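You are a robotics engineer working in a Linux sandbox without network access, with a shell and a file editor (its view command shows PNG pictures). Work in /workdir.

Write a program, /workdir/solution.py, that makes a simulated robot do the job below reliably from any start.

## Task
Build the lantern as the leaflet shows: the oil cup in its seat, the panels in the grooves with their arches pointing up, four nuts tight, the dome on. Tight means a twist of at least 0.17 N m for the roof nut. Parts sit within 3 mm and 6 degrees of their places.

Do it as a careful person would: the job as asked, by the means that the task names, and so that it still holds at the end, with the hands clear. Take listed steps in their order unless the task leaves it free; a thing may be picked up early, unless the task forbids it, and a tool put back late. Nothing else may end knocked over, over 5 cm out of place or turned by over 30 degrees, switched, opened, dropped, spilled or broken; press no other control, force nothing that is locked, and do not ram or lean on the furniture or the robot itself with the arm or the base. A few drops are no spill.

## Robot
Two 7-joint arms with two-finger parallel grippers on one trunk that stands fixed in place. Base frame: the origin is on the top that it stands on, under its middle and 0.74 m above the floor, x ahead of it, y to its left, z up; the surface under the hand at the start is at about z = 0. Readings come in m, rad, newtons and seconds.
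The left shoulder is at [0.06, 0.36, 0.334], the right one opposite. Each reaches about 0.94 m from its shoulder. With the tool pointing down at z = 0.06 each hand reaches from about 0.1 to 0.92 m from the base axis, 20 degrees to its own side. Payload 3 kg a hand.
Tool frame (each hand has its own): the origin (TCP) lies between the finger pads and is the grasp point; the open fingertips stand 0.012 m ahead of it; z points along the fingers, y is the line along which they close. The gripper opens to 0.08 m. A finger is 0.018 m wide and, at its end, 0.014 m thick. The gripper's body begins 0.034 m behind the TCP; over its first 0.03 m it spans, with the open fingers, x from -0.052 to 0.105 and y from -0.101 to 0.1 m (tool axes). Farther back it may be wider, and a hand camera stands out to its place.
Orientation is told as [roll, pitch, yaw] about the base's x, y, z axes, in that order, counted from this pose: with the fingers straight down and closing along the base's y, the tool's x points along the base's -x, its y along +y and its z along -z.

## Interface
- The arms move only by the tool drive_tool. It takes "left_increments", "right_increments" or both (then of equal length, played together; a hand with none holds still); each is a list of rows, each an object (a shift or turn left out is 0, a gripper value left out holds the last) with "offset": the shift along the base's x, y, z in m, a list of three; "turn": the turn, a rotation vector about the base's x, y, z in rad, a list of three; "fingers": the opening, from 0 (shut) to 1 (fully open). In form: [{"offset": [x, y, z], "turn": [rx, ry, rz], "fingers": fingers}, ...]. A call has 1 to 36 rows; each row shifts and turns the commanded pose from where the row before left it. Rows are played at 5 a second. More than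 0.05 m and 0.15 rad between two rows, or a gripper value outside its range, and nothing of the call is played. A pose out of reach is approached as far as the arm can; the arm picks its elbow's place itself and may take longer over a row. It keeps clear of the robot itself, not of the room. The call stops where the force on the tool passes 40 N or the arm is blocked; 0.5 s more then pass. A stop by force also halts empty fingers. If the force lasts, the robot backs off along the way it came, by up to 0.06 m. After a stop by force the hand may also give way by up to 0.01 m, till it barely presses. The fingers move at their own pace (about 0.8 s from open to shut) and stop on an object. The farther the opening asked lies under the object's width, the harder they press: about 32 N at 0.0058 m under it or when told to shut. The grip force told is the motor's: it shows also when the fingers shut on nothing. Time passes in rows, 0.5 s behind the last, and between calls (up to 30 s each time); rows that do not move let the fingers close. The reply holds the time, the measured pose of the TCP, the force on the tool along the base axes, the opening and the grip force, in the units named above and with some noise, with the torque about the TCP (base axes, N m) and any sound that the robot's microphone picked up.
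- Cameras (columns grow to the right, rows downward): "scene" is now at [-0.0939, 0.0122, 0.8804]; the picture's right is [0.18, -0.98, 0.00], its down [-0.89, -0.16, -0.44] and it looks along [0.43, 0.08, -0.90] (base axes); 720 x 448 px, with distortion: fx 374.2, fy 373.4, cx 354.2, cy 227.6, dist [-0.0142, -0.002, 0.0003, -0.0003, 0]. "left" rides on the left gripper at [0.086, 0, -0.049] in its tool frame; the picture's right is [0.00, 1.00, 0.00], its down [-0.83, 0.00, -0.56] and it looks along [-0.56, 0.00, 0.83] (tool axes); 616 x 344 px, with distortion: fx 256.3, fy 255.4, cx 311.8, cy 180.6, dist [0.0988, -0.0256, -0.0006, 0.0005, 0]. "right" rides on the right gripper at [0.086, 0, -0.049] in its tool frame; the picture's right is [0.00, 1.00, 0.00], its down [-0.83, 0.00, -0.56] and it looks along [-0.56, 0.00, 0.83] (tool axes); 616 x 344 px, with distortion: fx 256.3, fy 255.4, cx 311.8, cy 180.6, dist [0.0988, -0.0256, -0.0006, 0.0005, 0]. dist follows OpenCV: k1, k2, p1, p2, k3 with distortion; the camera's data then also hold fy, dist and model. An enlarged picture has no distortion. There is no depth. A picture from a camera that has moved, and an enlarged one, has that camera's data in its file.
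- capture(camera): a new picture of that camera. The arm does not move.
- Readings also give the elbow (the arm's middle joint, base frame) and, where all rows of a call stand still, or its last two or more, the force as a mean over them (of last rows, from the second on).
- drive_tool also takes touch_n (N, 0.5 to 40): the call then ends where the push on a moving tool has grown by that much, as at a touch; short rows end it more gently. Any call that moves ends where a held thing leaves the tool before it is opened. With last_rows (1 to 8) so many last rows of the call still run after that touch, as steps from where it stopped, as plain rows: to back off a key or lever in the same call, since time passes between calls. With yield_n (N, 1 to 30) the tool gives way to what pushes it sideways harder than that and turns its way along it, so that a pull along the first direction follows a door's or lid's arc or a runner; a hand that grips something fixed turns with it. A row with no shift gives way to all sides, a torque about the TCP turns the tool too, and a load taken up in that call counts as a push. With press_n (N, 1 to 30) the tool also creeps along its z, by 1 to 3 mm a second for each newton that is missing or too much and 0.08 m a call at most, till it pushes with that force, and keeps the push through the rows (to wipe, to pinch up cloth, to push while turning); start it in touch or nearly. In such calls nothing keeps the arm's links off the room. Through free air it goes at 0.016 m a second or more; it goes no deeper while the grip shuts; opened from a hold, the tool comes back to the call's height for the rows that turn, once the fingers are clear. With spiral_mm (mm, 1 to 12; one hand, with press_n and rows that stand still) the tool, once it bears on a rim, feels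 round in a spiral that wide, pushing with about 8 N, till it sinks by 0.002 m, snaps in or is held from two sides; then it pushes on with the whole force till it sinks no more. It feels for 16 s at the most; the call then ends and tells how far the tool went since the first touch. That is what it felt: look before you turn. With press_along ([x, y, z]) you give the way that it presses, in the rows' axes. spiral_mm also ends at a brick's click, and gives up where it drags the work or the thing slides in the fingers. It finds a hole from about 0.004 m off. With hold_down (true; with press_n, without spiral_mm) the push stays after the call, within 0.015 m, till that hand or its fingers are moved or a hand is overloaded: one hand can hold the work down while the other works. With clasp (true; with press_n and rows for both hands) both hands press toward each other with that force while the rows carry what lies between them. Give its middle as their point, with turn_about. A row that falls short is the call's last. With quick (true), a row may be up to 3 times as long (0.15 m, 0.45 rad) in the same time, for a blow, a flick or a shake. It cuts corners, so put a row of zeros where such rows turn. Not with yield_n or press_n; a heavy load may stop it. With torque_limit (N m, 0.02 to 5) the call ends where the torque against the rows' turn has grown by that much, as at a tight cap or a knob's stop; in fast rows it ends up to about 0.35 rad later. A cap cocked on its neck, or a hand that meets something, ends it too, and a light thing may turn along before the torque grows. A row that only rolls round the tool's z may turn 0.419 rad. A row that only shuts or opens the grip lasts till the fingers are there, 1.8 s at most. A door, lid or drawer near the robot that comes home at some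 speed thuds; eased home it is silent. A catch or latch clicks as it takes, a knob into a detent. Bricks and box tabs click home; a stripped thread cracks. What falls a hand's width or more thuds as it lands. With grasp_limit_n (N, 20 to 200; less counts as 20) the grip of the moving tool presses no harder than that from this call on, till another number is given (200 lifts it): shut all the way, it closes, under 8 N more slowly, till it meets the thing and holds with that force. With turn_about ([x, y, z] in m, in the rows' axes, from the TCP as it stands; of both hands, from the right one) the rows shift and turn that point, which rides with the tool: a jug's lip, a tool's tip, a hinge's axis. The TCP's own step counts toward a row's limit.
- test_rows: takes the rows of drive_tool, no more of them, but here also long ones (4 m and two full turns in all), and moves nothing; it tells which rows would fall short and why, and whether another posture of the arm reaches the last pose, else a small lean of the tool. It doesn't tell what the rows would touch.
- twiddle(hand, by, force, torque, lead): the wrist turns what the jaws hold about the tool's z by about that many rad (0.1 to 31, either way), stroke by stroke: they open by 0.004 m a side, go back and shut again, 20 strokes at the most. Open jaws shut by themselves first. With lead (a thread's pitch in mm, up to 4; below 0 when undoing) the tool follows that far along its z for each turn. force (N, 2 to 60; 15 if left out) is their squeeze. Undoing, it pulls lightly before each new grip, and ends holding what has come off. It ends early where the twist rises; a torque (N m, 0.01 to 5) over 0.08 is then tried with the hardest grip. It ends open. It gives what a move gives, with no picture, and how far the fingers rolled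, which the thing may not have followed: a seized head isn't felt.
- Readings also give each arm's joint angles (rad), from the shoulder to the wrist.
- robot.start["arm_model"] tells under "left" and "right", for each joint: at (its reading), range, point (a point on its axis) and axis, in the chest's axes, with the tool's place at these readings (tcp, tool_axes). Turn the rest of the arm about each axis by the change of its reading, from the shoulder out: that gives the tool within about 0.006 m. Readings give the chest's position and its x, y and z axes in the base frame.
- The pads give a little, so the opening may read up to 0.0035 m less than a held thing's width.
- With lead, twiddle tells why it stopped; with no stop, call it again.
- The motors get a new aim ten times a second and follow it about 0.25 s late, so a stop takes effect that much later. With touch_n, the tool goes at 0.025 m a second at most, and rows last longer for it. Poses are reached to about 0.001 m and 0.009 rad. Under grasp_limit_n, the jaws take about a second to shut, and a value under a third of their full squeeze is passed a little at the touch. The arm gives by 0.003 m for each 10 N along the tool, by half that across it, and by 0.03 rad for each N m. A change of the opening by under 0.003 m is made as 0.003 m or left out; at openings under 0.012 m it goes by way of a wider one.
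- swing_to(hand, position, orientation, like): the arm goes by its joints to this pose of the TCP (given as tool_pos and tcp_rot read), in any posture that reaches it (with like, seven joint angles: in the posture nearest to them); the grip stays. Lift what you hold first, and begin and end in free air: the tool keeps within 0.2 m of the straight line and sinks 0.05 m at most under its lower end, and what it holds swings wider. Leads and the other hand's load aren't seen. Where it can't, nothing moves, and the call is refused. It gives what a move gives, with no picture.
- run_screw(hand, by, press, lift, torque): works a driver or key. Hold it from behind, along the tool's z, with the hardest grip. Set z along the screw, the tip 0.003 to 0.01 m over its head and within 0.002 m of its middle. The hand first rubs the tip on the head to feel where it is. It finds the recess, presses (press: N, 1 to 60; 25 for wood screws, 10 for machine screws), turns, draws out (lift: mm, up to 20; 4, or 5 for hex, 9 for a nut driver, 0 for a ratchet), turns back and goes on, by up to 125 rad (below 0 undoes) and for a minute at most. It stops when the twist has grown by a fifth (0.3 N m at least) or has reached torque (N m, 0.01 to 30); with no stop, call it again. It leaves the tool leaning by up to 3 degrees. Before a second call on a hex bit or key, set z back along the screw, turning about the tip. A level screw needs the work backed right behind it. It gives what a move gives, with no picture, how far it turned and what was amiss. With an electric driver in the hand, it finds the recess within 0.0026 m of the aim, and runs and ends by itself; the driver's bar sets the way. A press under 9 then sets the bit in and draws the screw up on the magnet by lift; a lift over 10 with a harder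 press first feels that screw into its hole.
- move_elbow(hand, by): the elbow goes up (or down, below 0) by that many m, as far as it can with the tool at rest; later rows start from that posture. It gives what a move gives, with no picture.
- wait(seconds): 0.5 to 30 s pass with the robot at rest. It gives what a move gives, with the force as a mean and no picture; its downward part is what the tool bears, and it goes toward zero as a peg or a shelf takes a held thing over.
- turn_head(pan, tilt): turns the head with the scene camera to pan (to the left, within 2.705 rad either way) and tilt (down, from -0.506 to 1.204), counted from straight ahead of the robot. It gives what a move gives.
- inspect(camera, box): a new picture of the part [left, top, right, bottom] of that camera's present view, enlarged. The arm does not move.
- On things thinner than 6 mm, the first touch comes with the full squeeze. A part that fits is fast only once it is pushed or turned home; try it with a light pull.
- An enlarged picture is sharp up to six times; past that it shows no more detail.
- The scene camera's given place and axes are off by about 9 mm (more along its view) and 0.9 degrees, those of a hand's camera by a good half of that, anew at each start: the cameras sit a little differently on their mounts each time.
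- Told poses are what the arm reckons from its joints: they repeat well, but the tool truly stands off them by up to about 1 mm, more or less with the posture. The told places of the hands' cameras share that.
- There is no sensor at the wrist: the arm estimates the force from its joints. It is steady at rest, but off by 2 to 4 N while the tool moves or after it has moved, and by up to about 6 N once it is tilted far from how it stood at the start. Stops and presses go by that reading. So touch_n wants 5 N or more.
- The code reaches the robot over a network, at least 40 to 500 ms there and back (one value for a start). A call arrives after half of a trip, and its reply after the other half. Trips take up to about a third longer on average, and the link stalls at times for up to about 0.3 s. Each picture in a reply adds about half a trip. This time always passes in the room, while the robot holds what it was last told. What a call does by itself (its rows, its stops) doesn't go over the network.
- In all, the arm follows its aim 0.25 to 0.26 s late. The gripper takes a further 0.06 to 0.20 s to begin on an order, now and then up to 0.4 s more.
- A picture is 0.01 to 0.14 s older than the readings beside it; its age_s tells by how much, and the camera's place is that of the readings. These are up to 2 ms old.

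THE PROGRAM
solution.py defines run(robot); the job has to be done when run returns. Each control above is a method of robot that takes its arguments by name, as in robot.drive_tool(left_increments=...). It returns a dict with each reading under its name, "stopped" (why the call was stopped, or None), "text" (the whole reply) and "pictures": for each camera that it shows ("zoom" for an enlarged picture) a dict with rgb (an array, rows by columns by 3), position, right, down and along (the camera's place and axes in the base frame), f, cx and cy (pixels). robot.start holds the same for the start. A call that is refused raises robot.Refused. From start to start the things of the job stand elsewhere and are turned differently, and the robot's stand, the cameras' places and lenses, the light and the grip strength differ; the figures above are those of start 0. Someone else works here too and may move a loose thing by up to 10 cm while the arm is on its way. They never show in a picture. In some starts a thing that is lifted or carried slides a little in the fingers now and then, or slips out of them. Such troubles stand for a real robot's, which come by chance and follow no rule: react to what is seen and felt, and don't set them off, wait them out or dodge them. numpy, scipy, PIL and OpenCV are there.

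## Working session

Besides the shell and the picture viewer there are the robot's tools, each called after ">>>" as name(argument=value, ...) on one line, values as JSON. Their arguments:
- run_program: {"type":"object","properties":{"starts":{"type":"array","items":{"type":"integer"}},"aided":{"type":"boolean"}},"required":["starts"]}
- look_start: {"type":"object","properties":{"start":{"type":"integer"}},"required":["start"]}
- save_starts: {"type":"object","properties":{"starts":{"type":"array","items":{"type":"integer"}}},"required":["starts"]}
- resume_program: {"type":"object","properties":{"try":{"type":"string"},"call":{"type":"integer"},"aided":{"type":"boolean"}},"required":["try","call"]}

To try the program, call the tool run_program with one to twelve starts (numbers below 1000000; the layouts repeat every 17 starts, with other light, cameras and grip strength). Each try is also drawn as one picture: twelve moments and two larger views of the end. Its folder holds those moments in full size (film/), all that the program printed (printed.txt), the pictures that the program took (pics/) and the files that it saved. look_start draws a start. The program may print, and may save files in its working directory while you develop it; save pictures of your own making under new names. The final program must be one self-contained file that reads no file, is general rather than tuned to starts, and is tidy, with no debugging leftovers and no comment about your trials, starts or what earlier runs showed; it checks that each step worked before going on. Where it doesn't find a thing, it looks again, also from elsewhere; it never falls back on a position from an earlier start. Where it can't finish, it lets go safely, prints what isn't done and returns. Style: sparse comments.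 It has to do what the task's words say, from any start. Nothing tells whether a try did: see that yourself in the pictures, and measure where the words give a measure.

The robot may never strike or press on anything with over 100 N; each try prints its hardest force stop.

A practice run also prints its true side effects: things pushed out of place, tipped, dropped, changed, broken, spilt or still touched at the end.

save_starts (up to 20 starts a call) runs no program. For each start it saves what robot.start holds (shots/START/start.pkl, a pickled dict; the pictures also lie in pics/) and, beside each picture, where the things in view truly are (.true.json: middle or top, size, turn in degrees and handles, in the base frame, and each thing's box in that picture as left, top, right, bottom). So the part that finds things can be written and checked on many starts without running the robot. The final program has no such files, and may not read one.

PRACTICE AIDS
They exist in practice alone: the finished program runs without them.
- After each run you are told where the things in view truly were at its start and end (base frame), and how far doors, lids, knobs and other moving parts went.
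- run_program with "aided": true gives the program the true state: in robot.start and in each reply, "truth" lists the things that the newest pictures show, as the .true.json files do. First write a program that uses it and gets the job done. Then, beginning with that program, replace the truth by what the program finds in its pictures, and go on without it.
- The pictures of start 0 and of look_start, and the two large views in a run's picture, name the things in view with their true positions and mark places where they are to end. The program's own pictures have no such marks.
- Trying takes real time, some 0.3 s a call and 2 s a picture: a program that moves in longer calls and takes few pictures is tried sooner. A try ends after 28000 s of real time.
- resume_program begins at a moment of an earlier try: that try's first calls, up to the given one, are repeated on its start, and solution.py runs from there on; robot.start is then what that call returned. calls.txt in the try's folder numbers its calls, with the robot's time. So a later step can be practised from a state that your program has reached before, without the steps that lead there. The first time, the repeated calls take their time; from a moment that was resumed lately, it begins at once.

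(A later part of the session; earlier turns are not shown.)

View /workdir/v/a.png

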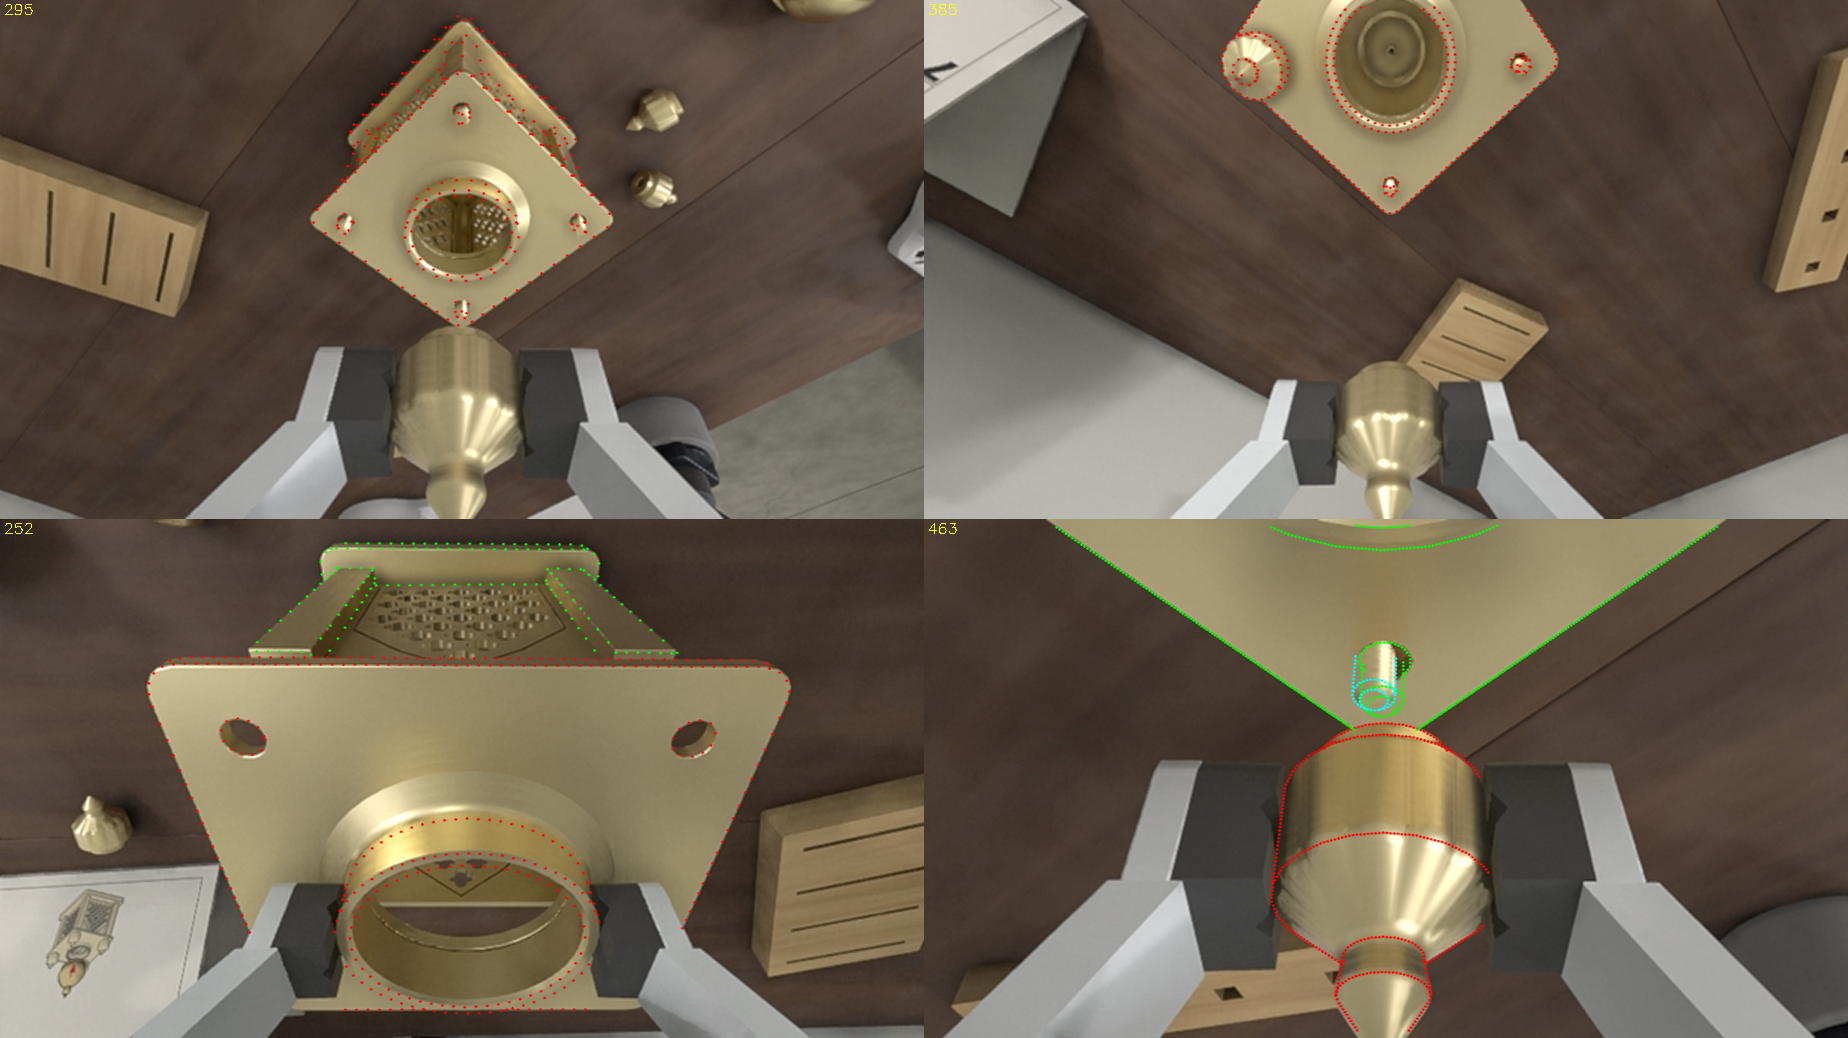

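```bash
cd /workdir && ls && wc -l src/*.py dev/*.py && cat mk.sh && cat src/a_math.py src/b_shapes.py
```

```text
__pycache__
dev
mk.sh
mont.py
pics
pk.py
runs
shots
show.py
solution.py
src
start0
v
v.sh
    61 src/a_math.py
   120 src/b_shapes.py
   239 src/c_vision.py
   294 src/d_arm.py
   113 src/e_cell.py
   401 src/f_job.py
    38 dev/core0.py
    24 dev/d1.py
    10 dev/d2.py
    78 dev/debug.py
    25 dev/e1.py
    55 dev/e2.py
    56 dev/e3.py
    20 dev/e4.py
    43 dev/e5.py
    64 dev/e6.py
    30 dev/e7.py
    20 dev/f1.py
    48 dev/f2.py
    22 dev/k1.py
    44 dev/lib.py
    29 dev/m1.py
    29 dev/m1b.py
    48 dev/m2.py
    14 dev/o1.py
    39 dev/p1.py
    15 dev/p2.py
    12 dev/s1.py
    56 dev/vis0.py
    24 dev/x1.py
    37 dev/x1a.py
     6 dev/x1b.py
    18 dev/x1c.py
     5 dev/x2.py
  2137 total
#!/bin/sh
cd /workdir; if [ "$1" = final ]; then cat src/*.py > solution.py; else cat src/*.py dev/debug.py $1 > solution.py; fi; python3 -m py_compile solution.py
"""Builds the lantern: oil cup, posts, panels, roof, nuts, dome.

Poses are 4 x 4 matrices in the base frame. Parts are found and measured by fitting their
shapes to the hand cameras' pictures; arm, grasp and posture are chosen with a collision model.
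"""
import cv2
import numpy as np
from numpy.linalg import inv, norm
from scipy.ndimage import map_coordinates
from scipy.spatial import ConvexHull
from scipy.spatial.transform import Rotation

MM = 0.001
DEG = np.pi / 180
SAME = np.eye(4)
FINGERS_DOWN = np.diag([-1., 1., -1., 1.])
RANDOM = np.random.default_rng(0)


class Trouble(Exception):
    """A step did not go as it should."""


def shift(x=0., y=0., z=0.):
    pose = np.eye(4)
    pose[:3, 3] = x, y, z
    return pose


def spin(x=0., y=0., z=0.):
    pose = np.eye(4)
    pose[:3, :3] = Rotation.from_rotvec([x, y, z]).as_matrix()
    return pose


def frame(position, axes):
    pose = shift(*position)
    pose[:3, :3] = Rotation.from_matrix(np.transpose(axes)).as_matrix()
    return pose


def apply(pose, points):
    return points @ pose[:3, :3].T + pose[:3, 3]


def unit(vectors):
    return vectors / np.maximum(norm(vectors, axis=-1, keepdims=True), 1e-12)


def gap(start, goal):
    """Shift and rotation vector that lead from one pose to another."""
    turn = goal[..., :3, :3] @ np.swapaxes(start[..., :3, :3], -1, -2)
    return goal[..., :3, 3] - start[..., :3, 3], Rotation.from_matrix(turn).as_rotvec()


def heading(vector):
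    return np.arctan2(vector[1], vector[0])


def turns(count):
    return [spin(z=2 * np.pi * k / count) for k in range(count)]


# ---------------------------------------------------------------- shapes (given in mm)

def circle(count=24):
    angle = np.arange(count) * 2 * np.pi / count
    return np.c_[np.cos(angle), np.sin(angle)] * 2 / (1 + np.cos(np.pi / count))


def oblong(x=1., y=1., corner=0.):
    """Outline with these half widths and rounded corners."""
    steps = np.linspace(0, np.pi / 2, 5) if corner else np.zeros(1)
    signs = (1, 1), (-1, 1), (-1, -1), (1, -1)
    return np.array([(sx * (x - corner) + corner * np.cos(a), sy * (y - corner) + corner * np.sin(a))
                     for k, (sx, sy) in enumerate(signs) for a in steps + k * np.pi / 2])


def slab(outline, low, high, place=SAME):
    return outline, [(0, low), (1, low), (1, high), (0, high)], place


def pit(outline, size, top, depth, x, y):
    return outline, [(1.2 * size, top), (size, top), (size, top - depth)], shift(x * MM, y * MM)


class Shape:
    """Edges and convex pieces of lofts: outlines scaled along a profile of (scale, z)."""

    def __init__(self, *lofts, bulk=()):
        edges, self.pieces = [], []
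        for outline, profile, place in lofts:
            rings = apply(place, MM * np.array([np.c_[outline * s, [z] * len(outline)] for s, z in profile]))
            ahead = np.roll(rings, -1, 1)
            faces = unit(np.cross((ahead - rings)[1:] + (ahead - rings)[:-1], np.diff(rings, axis=0)))
            edges.append(np.stack([rings[1:-1], ahead[1:-1], faces[:-1], faces[1:]], 2))
            edges.append(np.stack([rings[:-1], rings[1:], faces, np.roll(faces, 1, 1)], 2))
            self.pieces += [np.vstack(rings[k:k + 2]) for k in range(len(profile) - 1)
                            if profile[k + 1][1] > profile[k][1]]
        self.edges = np.vstack([part.reshape(-1, 4, 3) for part in edges])
        self.sharp = np.sum(self.edges[:, 2] * self.edges[:, 3], 1) < np.cos(33 * DEG)
        self.planes = [np.unique(ConvexHull(piece).equations.round(6), axis=0) for piece in self.pieces]
        self.points = np.vstack(self.pieces)
        # Rounded boxes for collision checks: half widths, corner radius, bottom, top.
        self.bulk = MM * np.array(bulk, float).reshape(-1, 5)


CORNERS = [(-41, -41), (41, -41), (41, 41), (-41, 41)]
GROOVED = np.array([(-7, -7), (7, -7), (7, -1.8), (3.3, -1.8), (3.3, 1.8), (7, 1.8), (7, 7), (1.8, 7),
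                    (1.8, 3.3), (-1.8, 3.3), (-1.8, 7), (-7, 7)])
PANE = np.array([(-35, 0), (35, 0), (37, 4), (37, 91), (-37, 91), (-37, 4)])
SHAPES = {
    'base': Shape(slab(oblong(55, 55, 7), 0, 13),
                  (circle(), [(14.7, 13), (14.7, 18), (12, 18), (12, 13)], SAME),
                  *[pit(oblong(), 4.75, 13, 10, *corner) for corner in CORNERS],
                  bulk=[(55, 55, 7, 0, 13), (15, 15, 15, 0, 18)]),
    'cup': Shape((circle(), [(0, 0), (11, 0), (11, 7), (20, 13), (20, 26), (17.7, 26), (17.7, 15)], SAME),
                 bulk=[(20, 20, 20, 0, 30)]),
    'post': Shape((oblong(), [(0, 0), (2.85, 0), (4.35, 1.5), (4.35, 11)], SAME), slab(GROOVED, 11, 103),
                  (circle(16), [(3, 103), (3, 114), (2, 115), (0, 115)], SAME),
                  bulk=[(7, 7, 0, 0, 103), (3, 3, 3, 0, 115)]),
    'panel': Shape(slab(PANE, -1, 1, spin(x=90 * DEG)), bulk=[(37, 2, 0, 0, 91)]),
    'roof': Shape(slab(oblong(55, 55, 7), 0, 3),
                  (circle(32), [(33, 3), (27, 9), (27, 18), (24, 18), (24, 9)], SAME),
                  *[pit(circle(12), 3.85, 3, 3, *corner) for corner in CORNERS],
                  bulk=[(55, 55, 7, 0, 3), (27, 27, 27, 0, 18)]),
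    'nut': Shape((circle(), [(0, 0), (8.6, 0), (8.6, 3), (12.3, 5), (12.3, 17.7), (4.2, 24), (4.7, 27.7),
                             (0.5, 33.5), (0, 33.5)], SAME), bulk=[(12.5, 12.5, 12.5, 0, 33.5)]),
    'dome': Shape((circle(), [(0, 0), (23, 0), (23, 8), (27, 8), (27, 10), (28.5, 20), (27, 30), (20, 40),
                              (8, 49), (6, 51), (7.5, 55), (7.5, 66), (2, 70), (0.6, 78), (0, 78)], SAME),
                  bulk=[(28.5, 28.5, 28.5, 0, 45), (8, 8, 8, 0, 78)]),
    'post rack': Shape(slab(oblong(100, 25), 0, 17), bulk=[(100, 25, 0, 0, 17)]),
    'panel rack': Shape(slab(oblong(50, 75), 0, 22), bulk=[(50, 75, 0, 0, 22)]),
    'leaflet': Shape(slab(np.array([(0, 0), (193, 0), (96.5, 265)]), 0, 420, spin(x=90 * DEG))),
    'finger': Shape(slab(oblong(9.5, 7.5), -8, 12, shift(y=7 * MM)), slab(oblong(11, 11), -36, -8, shift(y=17 * MM))),
}
RACKED = {'post rack': ('post', [shift(x * MM, 0, 6 * MM) for x in (-78, -26, 26, 78)]),
          'panel rack': ('panel', [shift(0, y * MM, 6 * MM) for y in (-60, -20, 20, 60)])}
LYING_NUT = shift(-12 * MM, 0, 13 * MM) @ spin(y=93 * DEG)
# How each part may rest on the table, and the turn after which it looks the same (0 if round).
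RESTS = {'base': [(SAME, 90)], 'roof': [(SAME, 90)], 'post rack': [(SAME, 360)], 'panel rack': [(SAME, 180)],
         'cup': [(SAME, 0)], 'dome': [(SAME, 0)], 'nut': [(LYING_NUT, 360), (SAME, 0)]}
# Edges of a pad of the open hand in the tool frame; they tell how the camera sits on its mount.
PAD_EDGES = MM * np.array([
    (7.8, 49.5, 11.6, 7.5, 41.1, 11.7), (9.8, 49.1, 8, 9.7, 49.2, -3),
    (9.2, 47.6, -5.5, -1.8, 47.7, -5.5), (-2.5, 40, 12.8, -6.3, 39.9, 11.7),
    (-7.5, 39.9, 9.6, -8.1, 40, 6.2), (-7.7, 39.8, 0.6, -7.7, 39.9, -4.4),
    (-7.6, 47.5, -5.1, -7.5, 42, -5)]).reshape(-1, 2, 3)


class Thing:
    """A part. Its place is relative to what holds it: a rack, the base, an arm, or nothing."""

    def __init__(self, kind, place=SAME, holder=None):
        self.kind, self.shape, self.load, self.holder = kind, SHAPES[kind], [], None
        self.attach(holder, place)
        if kind in RACKED:
            content, slots = RACKED[kind]
            for slot in slots:
                Thing(content, slot, self)

    @property
    def pose(self):
        return self.place if self.holder is None else self.holder.pose @ self.place

    def attach(self, holder, place):
        if self.holder is not None:
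            self.holder.load.remove(self)
        if holder is not None:
            holder.load.append(self)
        self.holder, self.place = holder, place

    def move(self, pose):
        self.place = pose if self.holder is None else inv(self.holder.pose) @ pose

    def family(self):
        return [self] + [member for thing in self.load for member in thing.family()]


def cloud(things):
    return np.vstack([apply(thing.pose, thing.shape.points) for thing in things])
```

```bash
cd /workdir && cat src/c_vision.py
```

```text
# ---------------------------------------------------------------- vision

def blur(image, sigma):
    return cv2.GaussianBlur(image, (0, 0), sigma)


def grow(mask, pixels):
    size = 2 * int(abs(pixels)) + 1
    disc = cv2.getStructuringElement(cv2.MORPH_ELLIPSE, (size, size))
    return (cv2.dilate if pixels > 0 else cv2.erode)(mask.astype(np.uint8), disc) > 0


class View:
    """An enlarged (and so undistorted) picture with the pose of its camera."""

    def __init__(self, picture, mount=SAME):
        self.pose = frame(picture['position'], [picture[axis] for axis in ('right', 'down', 'along')]) @ mount
        self.focal = picture['f']
        self.centre = np.array([picture['cx'], picture['cy']]) - 0.5
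        self.size = np.array(picture['rgb'].shape[1::-1])
        self.rgb = picture['rgb'].astype(np.float32)
        self.image = np.sqrt(blur(self.rgb, 0.8) + 8)
        self.fingers, self.wood, self.grains = [], np.zeros(2), {}

    def project(self, points):
        local = (points - self.pose[:3, 3]) @ self.pose[:3, :3]
        return local[..., :2] / np.maximum(local[..., 2:], 0.01) * self.focal + self.centre

    def ground(self, pixels, z=0.):
        rays = np.insert((pixels - self.centre) / self.focal, 2, 1, -1) @ self.pose[:3, :3].T
        return self.pose[:3, 3] + rays * (z - self.pose[2, 3]) / np.minimum(rays[..., 2:], -1e-3)

    def shows(self, pixels, border=4):
        return np.all((pixels > border) & (pixels < self.size - 1 - border), -1)

    def scale(self, point):
        """Pixels to the metre at that point."""
        return self.focal / max((point - self.pose[:3, 3]) @ self.pose[:3, 2], 0.01)

    def outline(self, things, scale=1., pad=0):
        """Mask of what the things cover."""
        mask = np.zeros(np.round(self.size[::-1] * scale).astype(int) + 2 * pad, np.uint8)
        for thing in things:
            pose = thing.pose
            for piece in thing.shape.pieces:
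                pixels = (np.clip(self.project(apply(pose, piece)), -5000, 5000) + 0.5) * scale - 0.5 + pad
                cv2.fillConvexPoly(mask, cv2.convexHull((8 * pixels).astype(np.int32)), 1, shift=3)
        return mask > 0

    def tints(self):
        level = np.log(blur(self.rgb, 1.) + 10)
        return level[..., :2] - level[..., 1:]

    def masks(self):
        """Where the picture shows brass or pale wood, and where the dark table."""
        red, yellow = np.moveaxis(self.tints() - self.wood, 2, 0)
        brass = yellow - 0.8 * red > 0.13
        brass &= yellow > 0
        glint = self.rgb.min(2) > 200
        brass |= glint & grow(brass, 6)
        return brass, ~brass & (red > -0.13)

    def grain(self, sigma):
        """Direction of the picture's edges as cosine and sine of twice the angle."""
        if not self.grains:
            dx, dy = (cv2.Sobel(self.image, -1, *order, scale=1 / 8) for order in ((1, 0), (0, 1)))
            xx, yy, xy = (dx * dx).mean(2), (dy * dy).mean(2), (dx * dy).mean(2)
            self.grains[0] = np.dstack([xx - yy, 2 * xy]) / (xx + yy + 0.04)[..., None]
        if sigma not in self.grains:
            self.grains[sigma] = blur(self.grains[0], sigma)
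        return self.grains[sigma]

    def hidden(self, points, things):
        eye, hidden = self.pose[:3, 3], np.zeros(len(points), bool)
        for thing in things + self.fingers:
            back = inv(thing.pose)
            start, rays = apply(back, eye), (points - eye) @ back[:3, :3].T
            for planes in thing.shape.planes:
                slope = rays @ planes[:, :3].T
                cut = -(planes[:, :3] @ start + planes[:, 3] + 0.15 * MM) / np.where(slope == 0, 1e-12, slope)
                hidden |= np.where(slope < 0, cut, 0).max(1) < np.where(slope >= 0, cut, 1).min(1)
        return hidden

    def contour(self, things, others=(), count=500):
        """Points on the visible edges of the things, and the edges' directions."""
        ends = []
        for thing in things:
            pose, edges = thing.pose, thing.shape.edges
            sight = apply(inv(pose), self.pose[:3, 3]) - edges[:, 0]
            front = np.einsum('ekd,ed->ek', edges[:, 2:], sight) > 0
            ends.append(apply(pose, edges[np.where(thing.shape.sharp, front.any(1), front.sum(1) == 1), :2]))
        points, ways = self.dots(np.vstack(ends), 4 * count)
        seen = np.flatnonzero(~self.hidden(points, list(things) + list(others)))
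        seen = seen[::len(seen) // count + 1]
        return points[seen], ways[seen]

    def dots(self, ends, count):
        reach = np.cumsum(norm(np.diff(self.project(ends), axis=1)[:, 0], axis=1).clip(1e-6, 2000))
        index, part = np.divmod(np.interp(np.arange(1, reach[-1], 2.5), np.r_[0, reach], np.arange(len(ends) + 1)), 1)
        start, end = ends[index.astype(int)].swapaxes(0, 1)
        points = start + part[:, None] * (end - start)
        keep = np.flatnonzero(self.shows(self.project(points)))
        keep = keep[::len(keep) // count + 1]
        return points[keep], unit(end - start)[keep]

    def motion(self, points, ways, axes, spread):
        """Pixels, edge normals and how the pixels move with each of the six freedoms."""
        pixels, local = self.project(points), apply(inv(axes), points)
        moves = [np.tile(axis, (len(points), 1)) for axis in np.eye(3)] + [np.cross(axis, local) for axis in np.eye(3)]
        rates = [(self.project(points + 1e-5 * move @ axes[:3, :3].T) - pixels) * 1e5 for move in moves]
        normals = unit(self.project(points + 1e-5 * ways) - pixels) @ [[0, -1], [1, 0]]
        return pixels, normals, np.stack(rates, 2) * spread

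    def search(self, pixels, normals, rates):
        """The move within the spread that lays most of the contour on edges of its direction."""
        pixels, normals, rates = (part[::len(pixels) // 200 + 1] for part in (pixels, normals, rates))
        twice = np.c_[normals[:, 0] ** 2 - normals[:, 1] ** 2, 2 * normals.prod(1)].astype(np.float32)
        span = np.sqrt(np.mean(np.einsum('nd,ndk->nk', normals, rates) ** 2, 0)) + 1e-9
        moves = np.vstack([np.zeros(6), RANDOM.uniform(-1, 1, (2500, 6))])
        for sigma in (6, 3, 1.5, 1):
            if sigma > 1 and sigma > span.max() / 4:
                continue
            for _ in range(2):
                spots = (pixels + (moves @ rates.reshape(-1, 6).T).reshape(len(moves), -1, 2)).astype(np.float32)
                score = np.einsum('mnd,nd->m', cv2.remap(self.grain(sigma), spots, None, cv2.INTER_LINEAR), twice)
                best = moves[np.argsort(-score * (1 - 0.02 * np.sum(moves ** 2, 1)))[:40]]
                jitter = RANDOM.normal(size=(800, 6)) * np.minimum(0.7 * sigma / span, 0.3)
                moves = np.vstack([best, np.clip(np.tile(best, (20, 1)) + jitter, -1, 1)])
        return moves[0]

    def snap(self, pixels, normals, window):
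        """Distance along each normal to the picture's edge, and that edge's weight."""
        steps = np.arange(-window - 1, window + 1.1, 0.5)
        line = pixels[:, None] + steps[:, None] * normals[:, None]
        side = (normals @ [[0, 1], [-1, 0]])[:, None]
        values = sum(cv2.remap(self.image, (line + k * side).astype(np.float32), None, cv2.INTER_LINEAR,
                               borderMode=cv2.BORDER_REPLICATE) for k in (-1.5, 0, 1.5)) / 3
        slope = np.sqrt(np.mean((values[:, 2:] - values[:, :-2]) ** 2, 2))
        before, here, after = slope[:, :-2], slope[:, 1:-1], slope[:, 2:]
        peaks = here * ((here >= before) & (here >= after))
        at = np.arange(len(pixels)), np.argmax(peaks * np.exp(-(steps[2:-2] / window) ** 2), 1)
        fine = (before - after)[at] / np.minimum((before + after - 2 * here)[at], -1e-6)
        return steps[2:-2][at[1]] + 0.25 * np.clip(fine, -1, 1), peaks[at] ** 2 / (peaks[at] ** 2 + 0.02)

    def align(self, points, ways, axes, spread, search=True):
        """The move that lays a contour on the picture, and the share of it that finds an edge.

        The spread bounds the shifts along and the turns about the given axes.
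        """
        if len(points) < 30:
            return SAME, 0.
        state = self.search(*self.motion(points, ways, axes, spread)) if search else np.zeros(6)
        grain = max(1., 0.15 * MM * self.scale(points.mean(0)))
        for window in (3, 3, 2, 2, 2, 0):
            move = axes @ shift(*(state * spread)[:3]) @ spin(*(state * spread)[3:]) @ inv(axes)
            if window:
                pixels, normals, rates = self.motion(apply(move, points), ways @ move[:3, :3].T, axes, spread)
                error, weight = self.snap(pixels, normals, window * grain)
                weight = weight * self.shows(pixels) * np.exp(-(error / (0.7 * window * grain)) ** 2)
                rows = np.einsum('nd,ndk->nk', normals, rates)
                prior = 20 * grain ** 2
                state = state + np.linalg.solve(rows.T * weight @ rows + prior * np.eye(6),
                                                rows.T @ (weight * error) - prior * state)
        return move, float(weight.mean())

    def fit(self, thing, axes, spread, others=(), whole=True):
        """Moves the thing to where the picture shows it; tells how well it fits there."""
        things = thing.family() if whole else [thing]
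        others = [other for other in others if other not in things]
        for search in (True, False):
            move, support = self.align(*self.contour(things, others), axes, np.array(spread), search)
            thing.move(move @ thing.pose)
            axes = move @ axes
        return support

    def evidence(self, known):
        """1 where the picture shows a part that is not a known one, -1 where the table, else 0."""
        brass, table = self.masks()
        margin = 2 + 0.003 * self.scale(self.ground(self.size / 2))
        return (brass & ~grow(self.outline(known), margin)) - table.astype(np.float32) * ~self.outline(self.fingers)

    def blobs(self, known):
        """Bounds, middle and size in square metres of the unexplained things on the table."""
        evidence = self.evidence(known)
        count, labels, stats, middles = cv2.connectedComponentsWithStats(grow(evidence > 0, 1).astype(np.uint8))
        for label in 1 + np.argsort(-stats[1:, 4]):
            area = stats[label, 4] / self.scale(self.ground(middles[label], 0.015)) ** 2
            around = grow(labels == label, 6) & ~grow(labels == label, 2) if area > 2e-4 else None
            if around is not None and np.mean(evidence[around] < 0) > 0.35:
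                yield np.array([stats[label, :2], stats[label, :2] + stats[label, 2:4]]), middles[label], area

    def match(self, thing, middle, evidence, scale, pad):
        """Slides a thing over the table to where its outline covers the most of a blob."""
        centre = cloud(thing.family()).mean(0)
        for _ in range(2):
            step = self.ground(middle, centre[2]) - centre
            thing.move(shift(*step) @ thing.pose)
            centre = centre + step
            mask = self.outline(thing.family(), scale, pad)
            left, top, width, height = cv2.boundingRect(grow(mask, 3).astype(np.uint8))
            if not mask.any():
                return -np.inf
            stencil = (1.5 * mask - 0.5 * grow(mask, 3))[top:top + height, left:left + width]
            score = cv2.matchTemplate(evidence, stencil.astype(np.float32), cv2.TM_CCORR)
            rows, columns = np.indices(score.shape)
            score[np.hypot(rows - top, columns - left) > 40] = -np.inf
            _, best, _, (column, row) = cv2.minMaxLoc(score)
            middle = middle + np.array([column - left, row - top]) / scale
        thing.move(shift(*(self.ground(middle, centre[2]) - centre)) @ thing.pose)
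        return best

    def identify(self, middle, wanted, known):
        """Which of the wanted things a blob shows best, and its pose; None if it shows none."""
        evidence, pad = self.evidence(known), 40
        scale = min(1., 550 / self.scale(self.ground(middle, 0.015)))
        small = np.pad(cv2.resize(evidence, None, fx=scale, fy=scale, interpolation=cv2.INTER_AREA), pad)
        found = []
        for thing in {thing.kind: thing for thing in wanted}.values():
            before = thing.pose
            for rest, period in RESTS[thing.kind]:
                tried = []
                for yaw in np.arange(0, period or 1, 15):
                    thing.move(spin(z=yaw * DEG) @ rest)
                    tried.append((self.match(thing, middle, small, scale, pad), thing.pose))
                for _, pose in sorted(tried, key=lambda pair: -pair[0])[:2]:
                    thing.move(pose)
                    if evidence[self.outline(thing.family())].sum() > 0.4 * self.outline(thing.family()).sum():
                        axes = shift(*cloud([thing]).mean(0))
                        support = self.fit(thing, axes, [0.008, 0.008, 0, 0, 0, 0.25 * bool(period)], known)
                        mask = self.outline(thing.family())
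                        around = evidence[grow(mask, 5 / scale) & ~grow(mask, 2 / scale)]
                        merit = support * evidence[mask].mean() * np.mean(around <= 0)
                        found.append((merit * np.sqrt(mask.sum()) * (merit > 0.33), thing, thing.pose, merit, support))
            thing.move(before)
        self.found = found
        best = max(found, key=lambda entry: entry[0], default=(0,))
        return best[1:3] if best[0] > 0 else None
```

```bash
cd /workdir && cat src/d_arm.py
```

```text
# ---------------------------------------------------------------- arms

REST = np.array([0, -0.75, 0, 2., 0, np.pi - 1.25, 0])


def hand_balls(opening):
    """Balls (x, y, z, radius) that fill the hand in the tool frame; the fingers come first."""
    half = opening / MM / 2
    balls = [(x, side * (half + out), z, r) for side in (-1, 1)
             for x, out, z, r in ((-2, 7, 4.5, 7.5), (2, 7, 4.5, 7.5), (0, 9, -8, 9), (0, 16, -24, 11))]
    balls += [(0, y, -53, 19) for y in range(-84, 85, 21)] + [(0, y, -76, 31) for y in range(-72, 73, 36)]
    balls += [(93, 0, -63, 14), (70, 0, -74, 20), (42, 0, -76, 22), (-37, 0, -61, 18)]
    return MM * np.array(balls)


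def filling(thing):
    """Balls (x, y, z, radius) that fill a part in its own frame."""
    balls = []
    for x, y, _, low, high in thing.shape.bulk:
        half = np.array([x, y, (high - low) / 2])
        radius = np.clip(half.min(), 0.008, 0.015)
        spans = [np.linspace(-1, 1, 1 + int(np.ceil(h / 0.012))) * h for h in np.maximum(half - radius, 0)]
        balls += [(*at + [0, 0, (low + high) / 2], radius) for at in np.stack(np.meshgrid(*spans), -1).reshape(-1, 3)]
    return np.array(balls)


def placed(poses, balls):
    return balls[:, :3] @ np.swapaxes(poses[..., :3, :3], -1, -2) + poses[..., None, :3, 3]


def distance(points, boxes):
    """Distance from each point to the nearest of the rounded boxes."""
    nearest = np.full(points.shape[:-1], np.inf)
    for pose, (x, y, corner, low, high) in boxes:
        local = apply(inv(pose), points)
        side = norm(np.maximum(np.abs(local[..., :2]) - [x - corner, y - corner], 0), axis=-1) - corner
        over = np.maximum(low - local[..., 2], local[..., 2] - high)
        nearest = np.minimum(nearest, np.hypot(np.maximum(side, 0), np.maximum(over, 0)))
    return nearest


class Chain:
    """Kinematics of an arm, for many postures at once."""

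    def __init__(self, model, chest):
        self.zero = np.array(model['at'])
        self.low, self.high = np.transpose(model['range'])
        self.points, self.axes = np.add(model['point'], chest), unit(np.array(model['axis']))
        self.tip = frame(np.add(model['tcp'], chest), model['tool_axes'])
        self.cross = np.cross(np.eye(3), self.axes[:, None])
        self.mirror = np.sign(self.axes[0, 2]) ** np.arange(1, 8)
        (_, shoulder, _, elbow, wrist, _, flange), a = self.points, self.axes * self.mirror[:, None]
        balls = [(0, shoulder + s * a[1], 0.062) for s in (-0.07, 0, 0.07)]
        balls += [(2, shoulder + s * a[2], 0.062) for s in (0.1, 0.18, 0.25)]
        balls += [(3, elbow + s * a[3], 0.06) for s in (-0.055, 0, 0.055)]
        balls += [(4, wrist - s * a[4] + t * a[5], r) for s, t, r in
                  ((0.3, 0, 0.062), (0.23, 0, 0.06), (0.15, 0.06, 0.045), (0.08, 0.075, 0.045), (0, 0.075, 0.055))]
        balls += [(5, wrist, 0.056)] + [(5, flange - s * a[6], 0.052) for s in (0.135, 0.09, 0.04)]
        self.link = np.array([ball[0] for ball in balls])
        self.centres = np.array([[*ball[1], 1] for ball in balls])
        self.radii = np.array([ball[2] for ball in balls])

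    def links(self, joints):
        angle = (joints - self.zero)[..., None, None]
        turn = np.eye(3) + np.sin(angle) * self.cross + (1 - np.cos(angle)) * (self.cross @ self.cross)
        links = np.tile(SAME, turn.shape[:-2] + (1, 1))
        links[..., :3, :3] = turn
        links[..., :3, 3] = self.points - (turn @ self.points[..., None])[..., 0]
        for k in range(1, 7):
            links[..., k, :, :] = links[..., k - 1, :, :] @ links[..., k, :, :]
        return links

    def tool(self, joints):
        return self.links(joints)[..., 6, :, :] @ self.tip

    def balls(self, joints):
        return (self.links(joints)[..., self.link, :3, :] @ self.centres[..., None])[..., 0]

    def jacobian(self, joints):
        links = self.links(joints)
        tool = links[:, 6] @ self.tip
        axes = (links[..., :3, :3] @ self.axes[..., None])[..., 0]
        points = (links[..., :3, :3] @ self.points[..., None])[..., 0] + links[..., :3, 3]
        return tool, np.concatenate([np.cross(axes, tool[:, None, :3, 3] - points), 0.3 * axes], 2).swapaxes(1, 2)

    def solve(self, joints, goals, rounds=8):
        """The postures near the given ones that reach the goals, and whether they do."""
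        for _ in range(rounds):
            tool, rates = self.jacobian(joints)
            way, turn = gap(tool, goals)
            error = np.c_[way, 0.3 * turn]
            across = rates.swapaxes(1, 2)
            step = (across @ np.linalg.solve(rates @ across + 2e-4 * np.eye(6), error[..., None]))[..., 0]
            step /= np.maximum(1, np.abs(step).max(1, keepdims=True) / 0.5)
            joints = np.clip(joints + step, self.low + 0.05, self.high - 0.05)
        return joints, norm(error, axis=1) < 5e-4

    def guesses(self, goals):
        """A rough posture for each goal, with the elbow swung at random."""
        joints = np.tile([0, 0.1, 0, 2.1, 0, 0.95, 0], (len(goals), 1))
        way = goals[:, :3, 3] - self.points[1]
        swing = RANDOM.normal(0, 0.8, len(goals))
        joints[:, 0], joints[:, 2] = np.arctan2(way[:, 1], way[:, 0]) + swing, -swing
        joints[:, [1, 4]] += RANDOM.normal(0, 0.4, (len(goals), 2))
        joints *= self.mirror
        tools = self.tool(joints)
        joints[:, 6] = self.mirror[6] * np.sum(gap(tools, goals)[1] * tools[:, :3, 2], 1)
        middle = (self.low[6] + self.high[6]) / 2 + RANDOM.normal(0, 0.4, len(goals))
        joints[:, 6] = (joints[:, 6] - middle + np.pi) % (2 * np.pi) + middle - np.pi
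        return np.clip(joints, self.low + 0.1, self.high - 0.1)


class Arm:
    """One arm with its hand and camera."""

    def __init__(self, name, cell):
        self.name, self.cell, self.load = name, cell, []
        self.chain = Chain(cell.readings['arm_model'][name], cell.readings['chest position'])
        self.mount, self.wood, self.barred = SAME, np.zeros(2), []
        self.lens = cell.readings['pictures'][name]
        self.eye = inv(self.pose) @ View(self.lens).pose

    def reading(self, key):
        return np.array(self.cell.readings[f'{self.name}_{key}'])

    @property
    def pose(self):
        pose = shift(*self.reading('tool_pos'))
        pose[:3, :3] = Rotation.from_euler('xyz', self.reading('tcp_rot')).as_matrix()
        return pose @ FINGERS_DOWN

    @property
    def joints(self):
        return self.reading('joint angles')

    @property
    def opening(self):
        return float(self.reading('opening'))

    def look(self, points=None, margin=0.01):
        """A picture enlarged round the points, or of the whole view."""
        size = np.array(self.lens['rgb'].shape[1::-1])
        low, high = np.zeros(2), size
        if points is not None:
            local = apply(inv(self.pose @ self.eye @ self.mount), points)
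            depth = np.maximum(local[:, 2:], 0.02)
            flat = np.vstack([local[:, :2] - margin, local[:, :2] + margin]) / np.vstack([depth, depth])
            pixels = flat * self.lens['f'] + [self.lens['cx'], self.lens['cy']]
            low, high = np.clip([pixels.min(0), pixels.max(0)], 0, size)
            half = size / 2 * np.clip(np.max((high - low) / size), 1 / 6, 1)
            middle = np.clip((low + high) / 2, half, size - half)
            low, high = middle - half, middle + half
        box = [int(round(edge)) for edge in (*low, *high)]
        view = View(self.cell.call('inspect', camera=self.name, box=box)['pictures']['zoom'], self.mount)
        view.wood = self.wood
        view.fingers = [Thing('finger', self.pose @ side @ shift(y=self.opening / 2)) for side in turns(2)]
        return view

    def calibrate(self):
        """Finds how the camera sits on its mount from its view of the open fingers."""
        self.grip(0.08)
        edges = apply(self.pose, np.vstack([PAD_EDGES, PAD_EDGES * [1, -1, 1]]))
        for _ in range(3):
            view = self.look(edges.reshape(-1, 3), 0.016 if self.mount is SAME else 0.005)
            told = view.pose @ inv(self.mount)
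            for spread in np.outer([1, 1 / 2, 1 / 3], [0.01, 0.01, 0.018, 0.03, 0.03, 0.03]):
                move, support = view.align(*view.dots(edges, 500), frame(self.pose[:3, 3], told[:3, :3].T), spread)
                view.pose = inv(move) @ view.pose
            if support > 0.85:
                self.mount = inv(told) @ view.pose
                return
        raise Trouble(f'the {self.name} camera does not show the fingers clearly')

    def drive(self, rows, **options):
        reply = self.cell.call('drive_tool', **{self.name + '_increments': rows}, **options)
        return reply['stopped']

    def grip(self, opening):
        self.drive([{'fingers': min(1., opening / 0.08)}])

    def go(self, goal, step=0.04, opening=None, touch=None):
        """Moves the tool straight to a pose. With touch, tells whether it met something first."""
        way, turn = gap(self.pose, goal)
        count = int(np.clip(np.ceil(max(norm(way) / step, norm(turn) / 0.13)), 1, 36))
        rows = [{'offset': (way / count).tolist(), 'turn': (turn / count).tolist()} for _ in range(count)]
        if opening is not None:
            rows[0]['fingers'] = min(1., opening / 0.08)
        stopped = self.drive(rows, **({'touch_n': touch} if touch else {}))
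        if stopped and touch and 'force' in stopped:
            return True
        way, turn = gap(self.pose, goal)
        if stopped or norm(way) > 0.005 or norm(turn) > 0.04:
            self.barred.append(goal)
            raise Trouble(stopped or f'the {self.name} hand fell short of its goal')
        return False

    def rise(self, height, **options):
        return self.go(shift(z=height) @ self.pose, **options)

    def swing(self, joints):
        pose = self.chain.tool(joints)
        angles = Rotation.from_matrix((pose @ FINGERS_DOWN)[:3, :3]).as_euler('xyz')
        reply = self.cell.call('swing_to', hand=self.name, position=pose[:3, 3].tolist(),
                               orientation=angles.tolist(), like=joints.tolist())
        if reply['stopped'] or np.abs(self.joints - joints).max() > 0.2:
            raise Trouble(reply['stopped'] or f'the {self.name} arm came to another posture than planned')

    def room(self, joints, boxes, their_joints):
        """Clearance of each of the arm's balls from the room, the other arm and its own upper end."""
        chain, other = self.chain, self.cell.other(self).chain
        balls = chain.balls(joints)
        room = np.minimum(distance(balls, boxes), balls[..., 2]) - chain.radii
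        room[..., :3] = np.inf
        hand = hand_balls(0.08)
        theirs = np.vstack([other.balls(their_joints), placed(other.tool(their_joints), hand)])
        apart = norm(balls[..., None, :] - theirs, axis=-1) - np.r_[other.radii, hand[:, 3]]
        room = np.minimum(room, apart.min(-1) - chain.radii - 0.02)
        ends = np.concatenate([balls[..., -7:, :], placed(chain.tool(joints), hand)], -2)
        own = (norm(ends[..., None, :] - balls[..., None, :6, :], axis=-1) - 0.062).min(-1)
        own = np.minimum(own, distance(ends, self.cell.columns))
        return np.concatenate([room, own - np.r_[chain.radii[-7:], hand[:, 3]]], -1)

    def rate(self, paths, opening, spare=()):
        """Cost of each path of tool poses (inf if it can't be done), and the posture at its last pose."""
        boxes, hand, chain = self.cell.boxes(spare), hand_balls(opening), self.chain
        spots = placed(paths, hand)
        floor = spots[..., 2] + 0.02 * (np.arange(len(hand)) < 8)
        room = (np.minimum(distance(spots, boxes), floor) - hand[:, 3]).min((1, 2))
        costs, postures = np.full(len(paths), np.inf), np.zeros((len(paths), 7))
        free = np.flatnonzero(room > 0.002)
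        if not len(free):
            return costs, postures
        tries = int(np.clip(500 // len(free), 8, 60))
        index = np.repeat(free, tries)
        joints = chain.solve(chain.guesses(paths[index, 0]), paths[index, 0], 14)[0]
        worst = np.zeros(len(index))
        for k in range(paths.shape[1]):
            joints, reached = chain.solve(joints, paths[index, k], 6)
            limit = np.minimum(joints - chain.low, chain.high - joints).min(1)
            clear = self.room(joints, boxes, REST).min(1)
            supple = np.linalg.svd(chain.jacobian(joints)[1], compute_uv=False)[:, -1]
            cost = (3 * np.maximum(0.35 - limit, 0) + 15 * np.maximum(0.06 - clear, 0)
                    + 20 * np.maximum(0.09 - supple, 0) + 0.05 * np.sum(joints[:, [2, 4]] ** 2, 1))
            worst = np.maximum(worst, np.where(reached & (limit > 0.09) & (clear > 0.01), cost, np.inf))
        worst += 0.03 * np.abs(joints - self.joints)[:, :6].max(1)
        best = np.arange(len(free)) * tries + worst.reshape(-1, tries).argmin(1)
        costs[free], postures[free] = worst[best] + 40 * np.maximum(0.015 - room[free], 0), joints[best]
        for pose in self.barred:
            apart = np.abs(paths - pose)
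            costs += 1.5 * np.any((apart[..., 3].max(-1) < 0.04) & (apart[..., :3].max((-1, -2)) < 0.25), 1)
        return costs, postures

    def passable(self, stops):
        """Whether hand, load and arm stay clear, and the tool upright, between these postures."""
        joints = np.vstack([np.linspace(a, b, 2 + int(np.abs(b - a).max() / 0.04)) for a, b in zip(stops, stops[1:])])
        tools, boxes = self.chain.tool(joints), self.cell.boxes()
        balls = np.vstack([hand_balls(self.opening)] + [np.c_[placed(thing.place, filling(thing)), filling(thing)[:, 3]]
                                                        for thing in self.load])
        spots = placed(tools, balls)
        room = np.minimum(distance(spots, boxes + self.cell.columns), spots[..., 2]) - balls[:, 3]
        room = np.c_[room, self.room(joints, boxes, self.cell.other(self).joints)]
        lean = np.arccos(np.clip(-tools[:, 2, 2], -1, 1))
        return (np.all(room > np.minimum(np.minimum(room[0], room[-1]) - 0.004, 0.022))
                and lean.max() < max(lean[0], lean[-1]) + (0.3 if self.load else 0.8))

    def travel(self, goal):
        """Swings to a posture by a clear route."""
        start = self.joints
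        if np.abs(goal - start).max() < 0.02:
            return
        ends = np.array([start, goal])
        routes = [[]]
        for height in (0.05, 0.13):
            over = self.chain.solve(ends, shift(z=height) @ self.chain.tool(ends))[0]
            routes += [[over[0]], [over[1]], list(over)]
        for count in range(80):
            between = over.mean(0) + RANDOM.normal(0, 0.005 * count, 7)
            between[:6] += RANDOM.uniform(0, 1) * (REST - between)[:6]
            between = np.clip(between, self.chain.low + 0.15, self.chain.high - 0.15)
            routes.append([over[0], between, over[1]] if count % 2 else [between])
        for route in routes:
            stops = [start, *route, goal]
            if self.passable(stops):
                for a, b in zip(stops, stops[1:]):
                    legs = int(np.ceil(np.max(np.abs(b - a) / [1, 1, 1, 1.2, 1.2, 1.2, 3])))
                    for joints in np.linspace(a, b, legs + 1)[1:]:
                        self.swing(joints)
                return
        raise Trouble(f'no clear way for the {self.name} arm')

    def park(self, roll=None):
        self.travel(np.r_[REST[:6], np.clip(self.joints[6], -2.5, 1) if roll is None else roll])
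```

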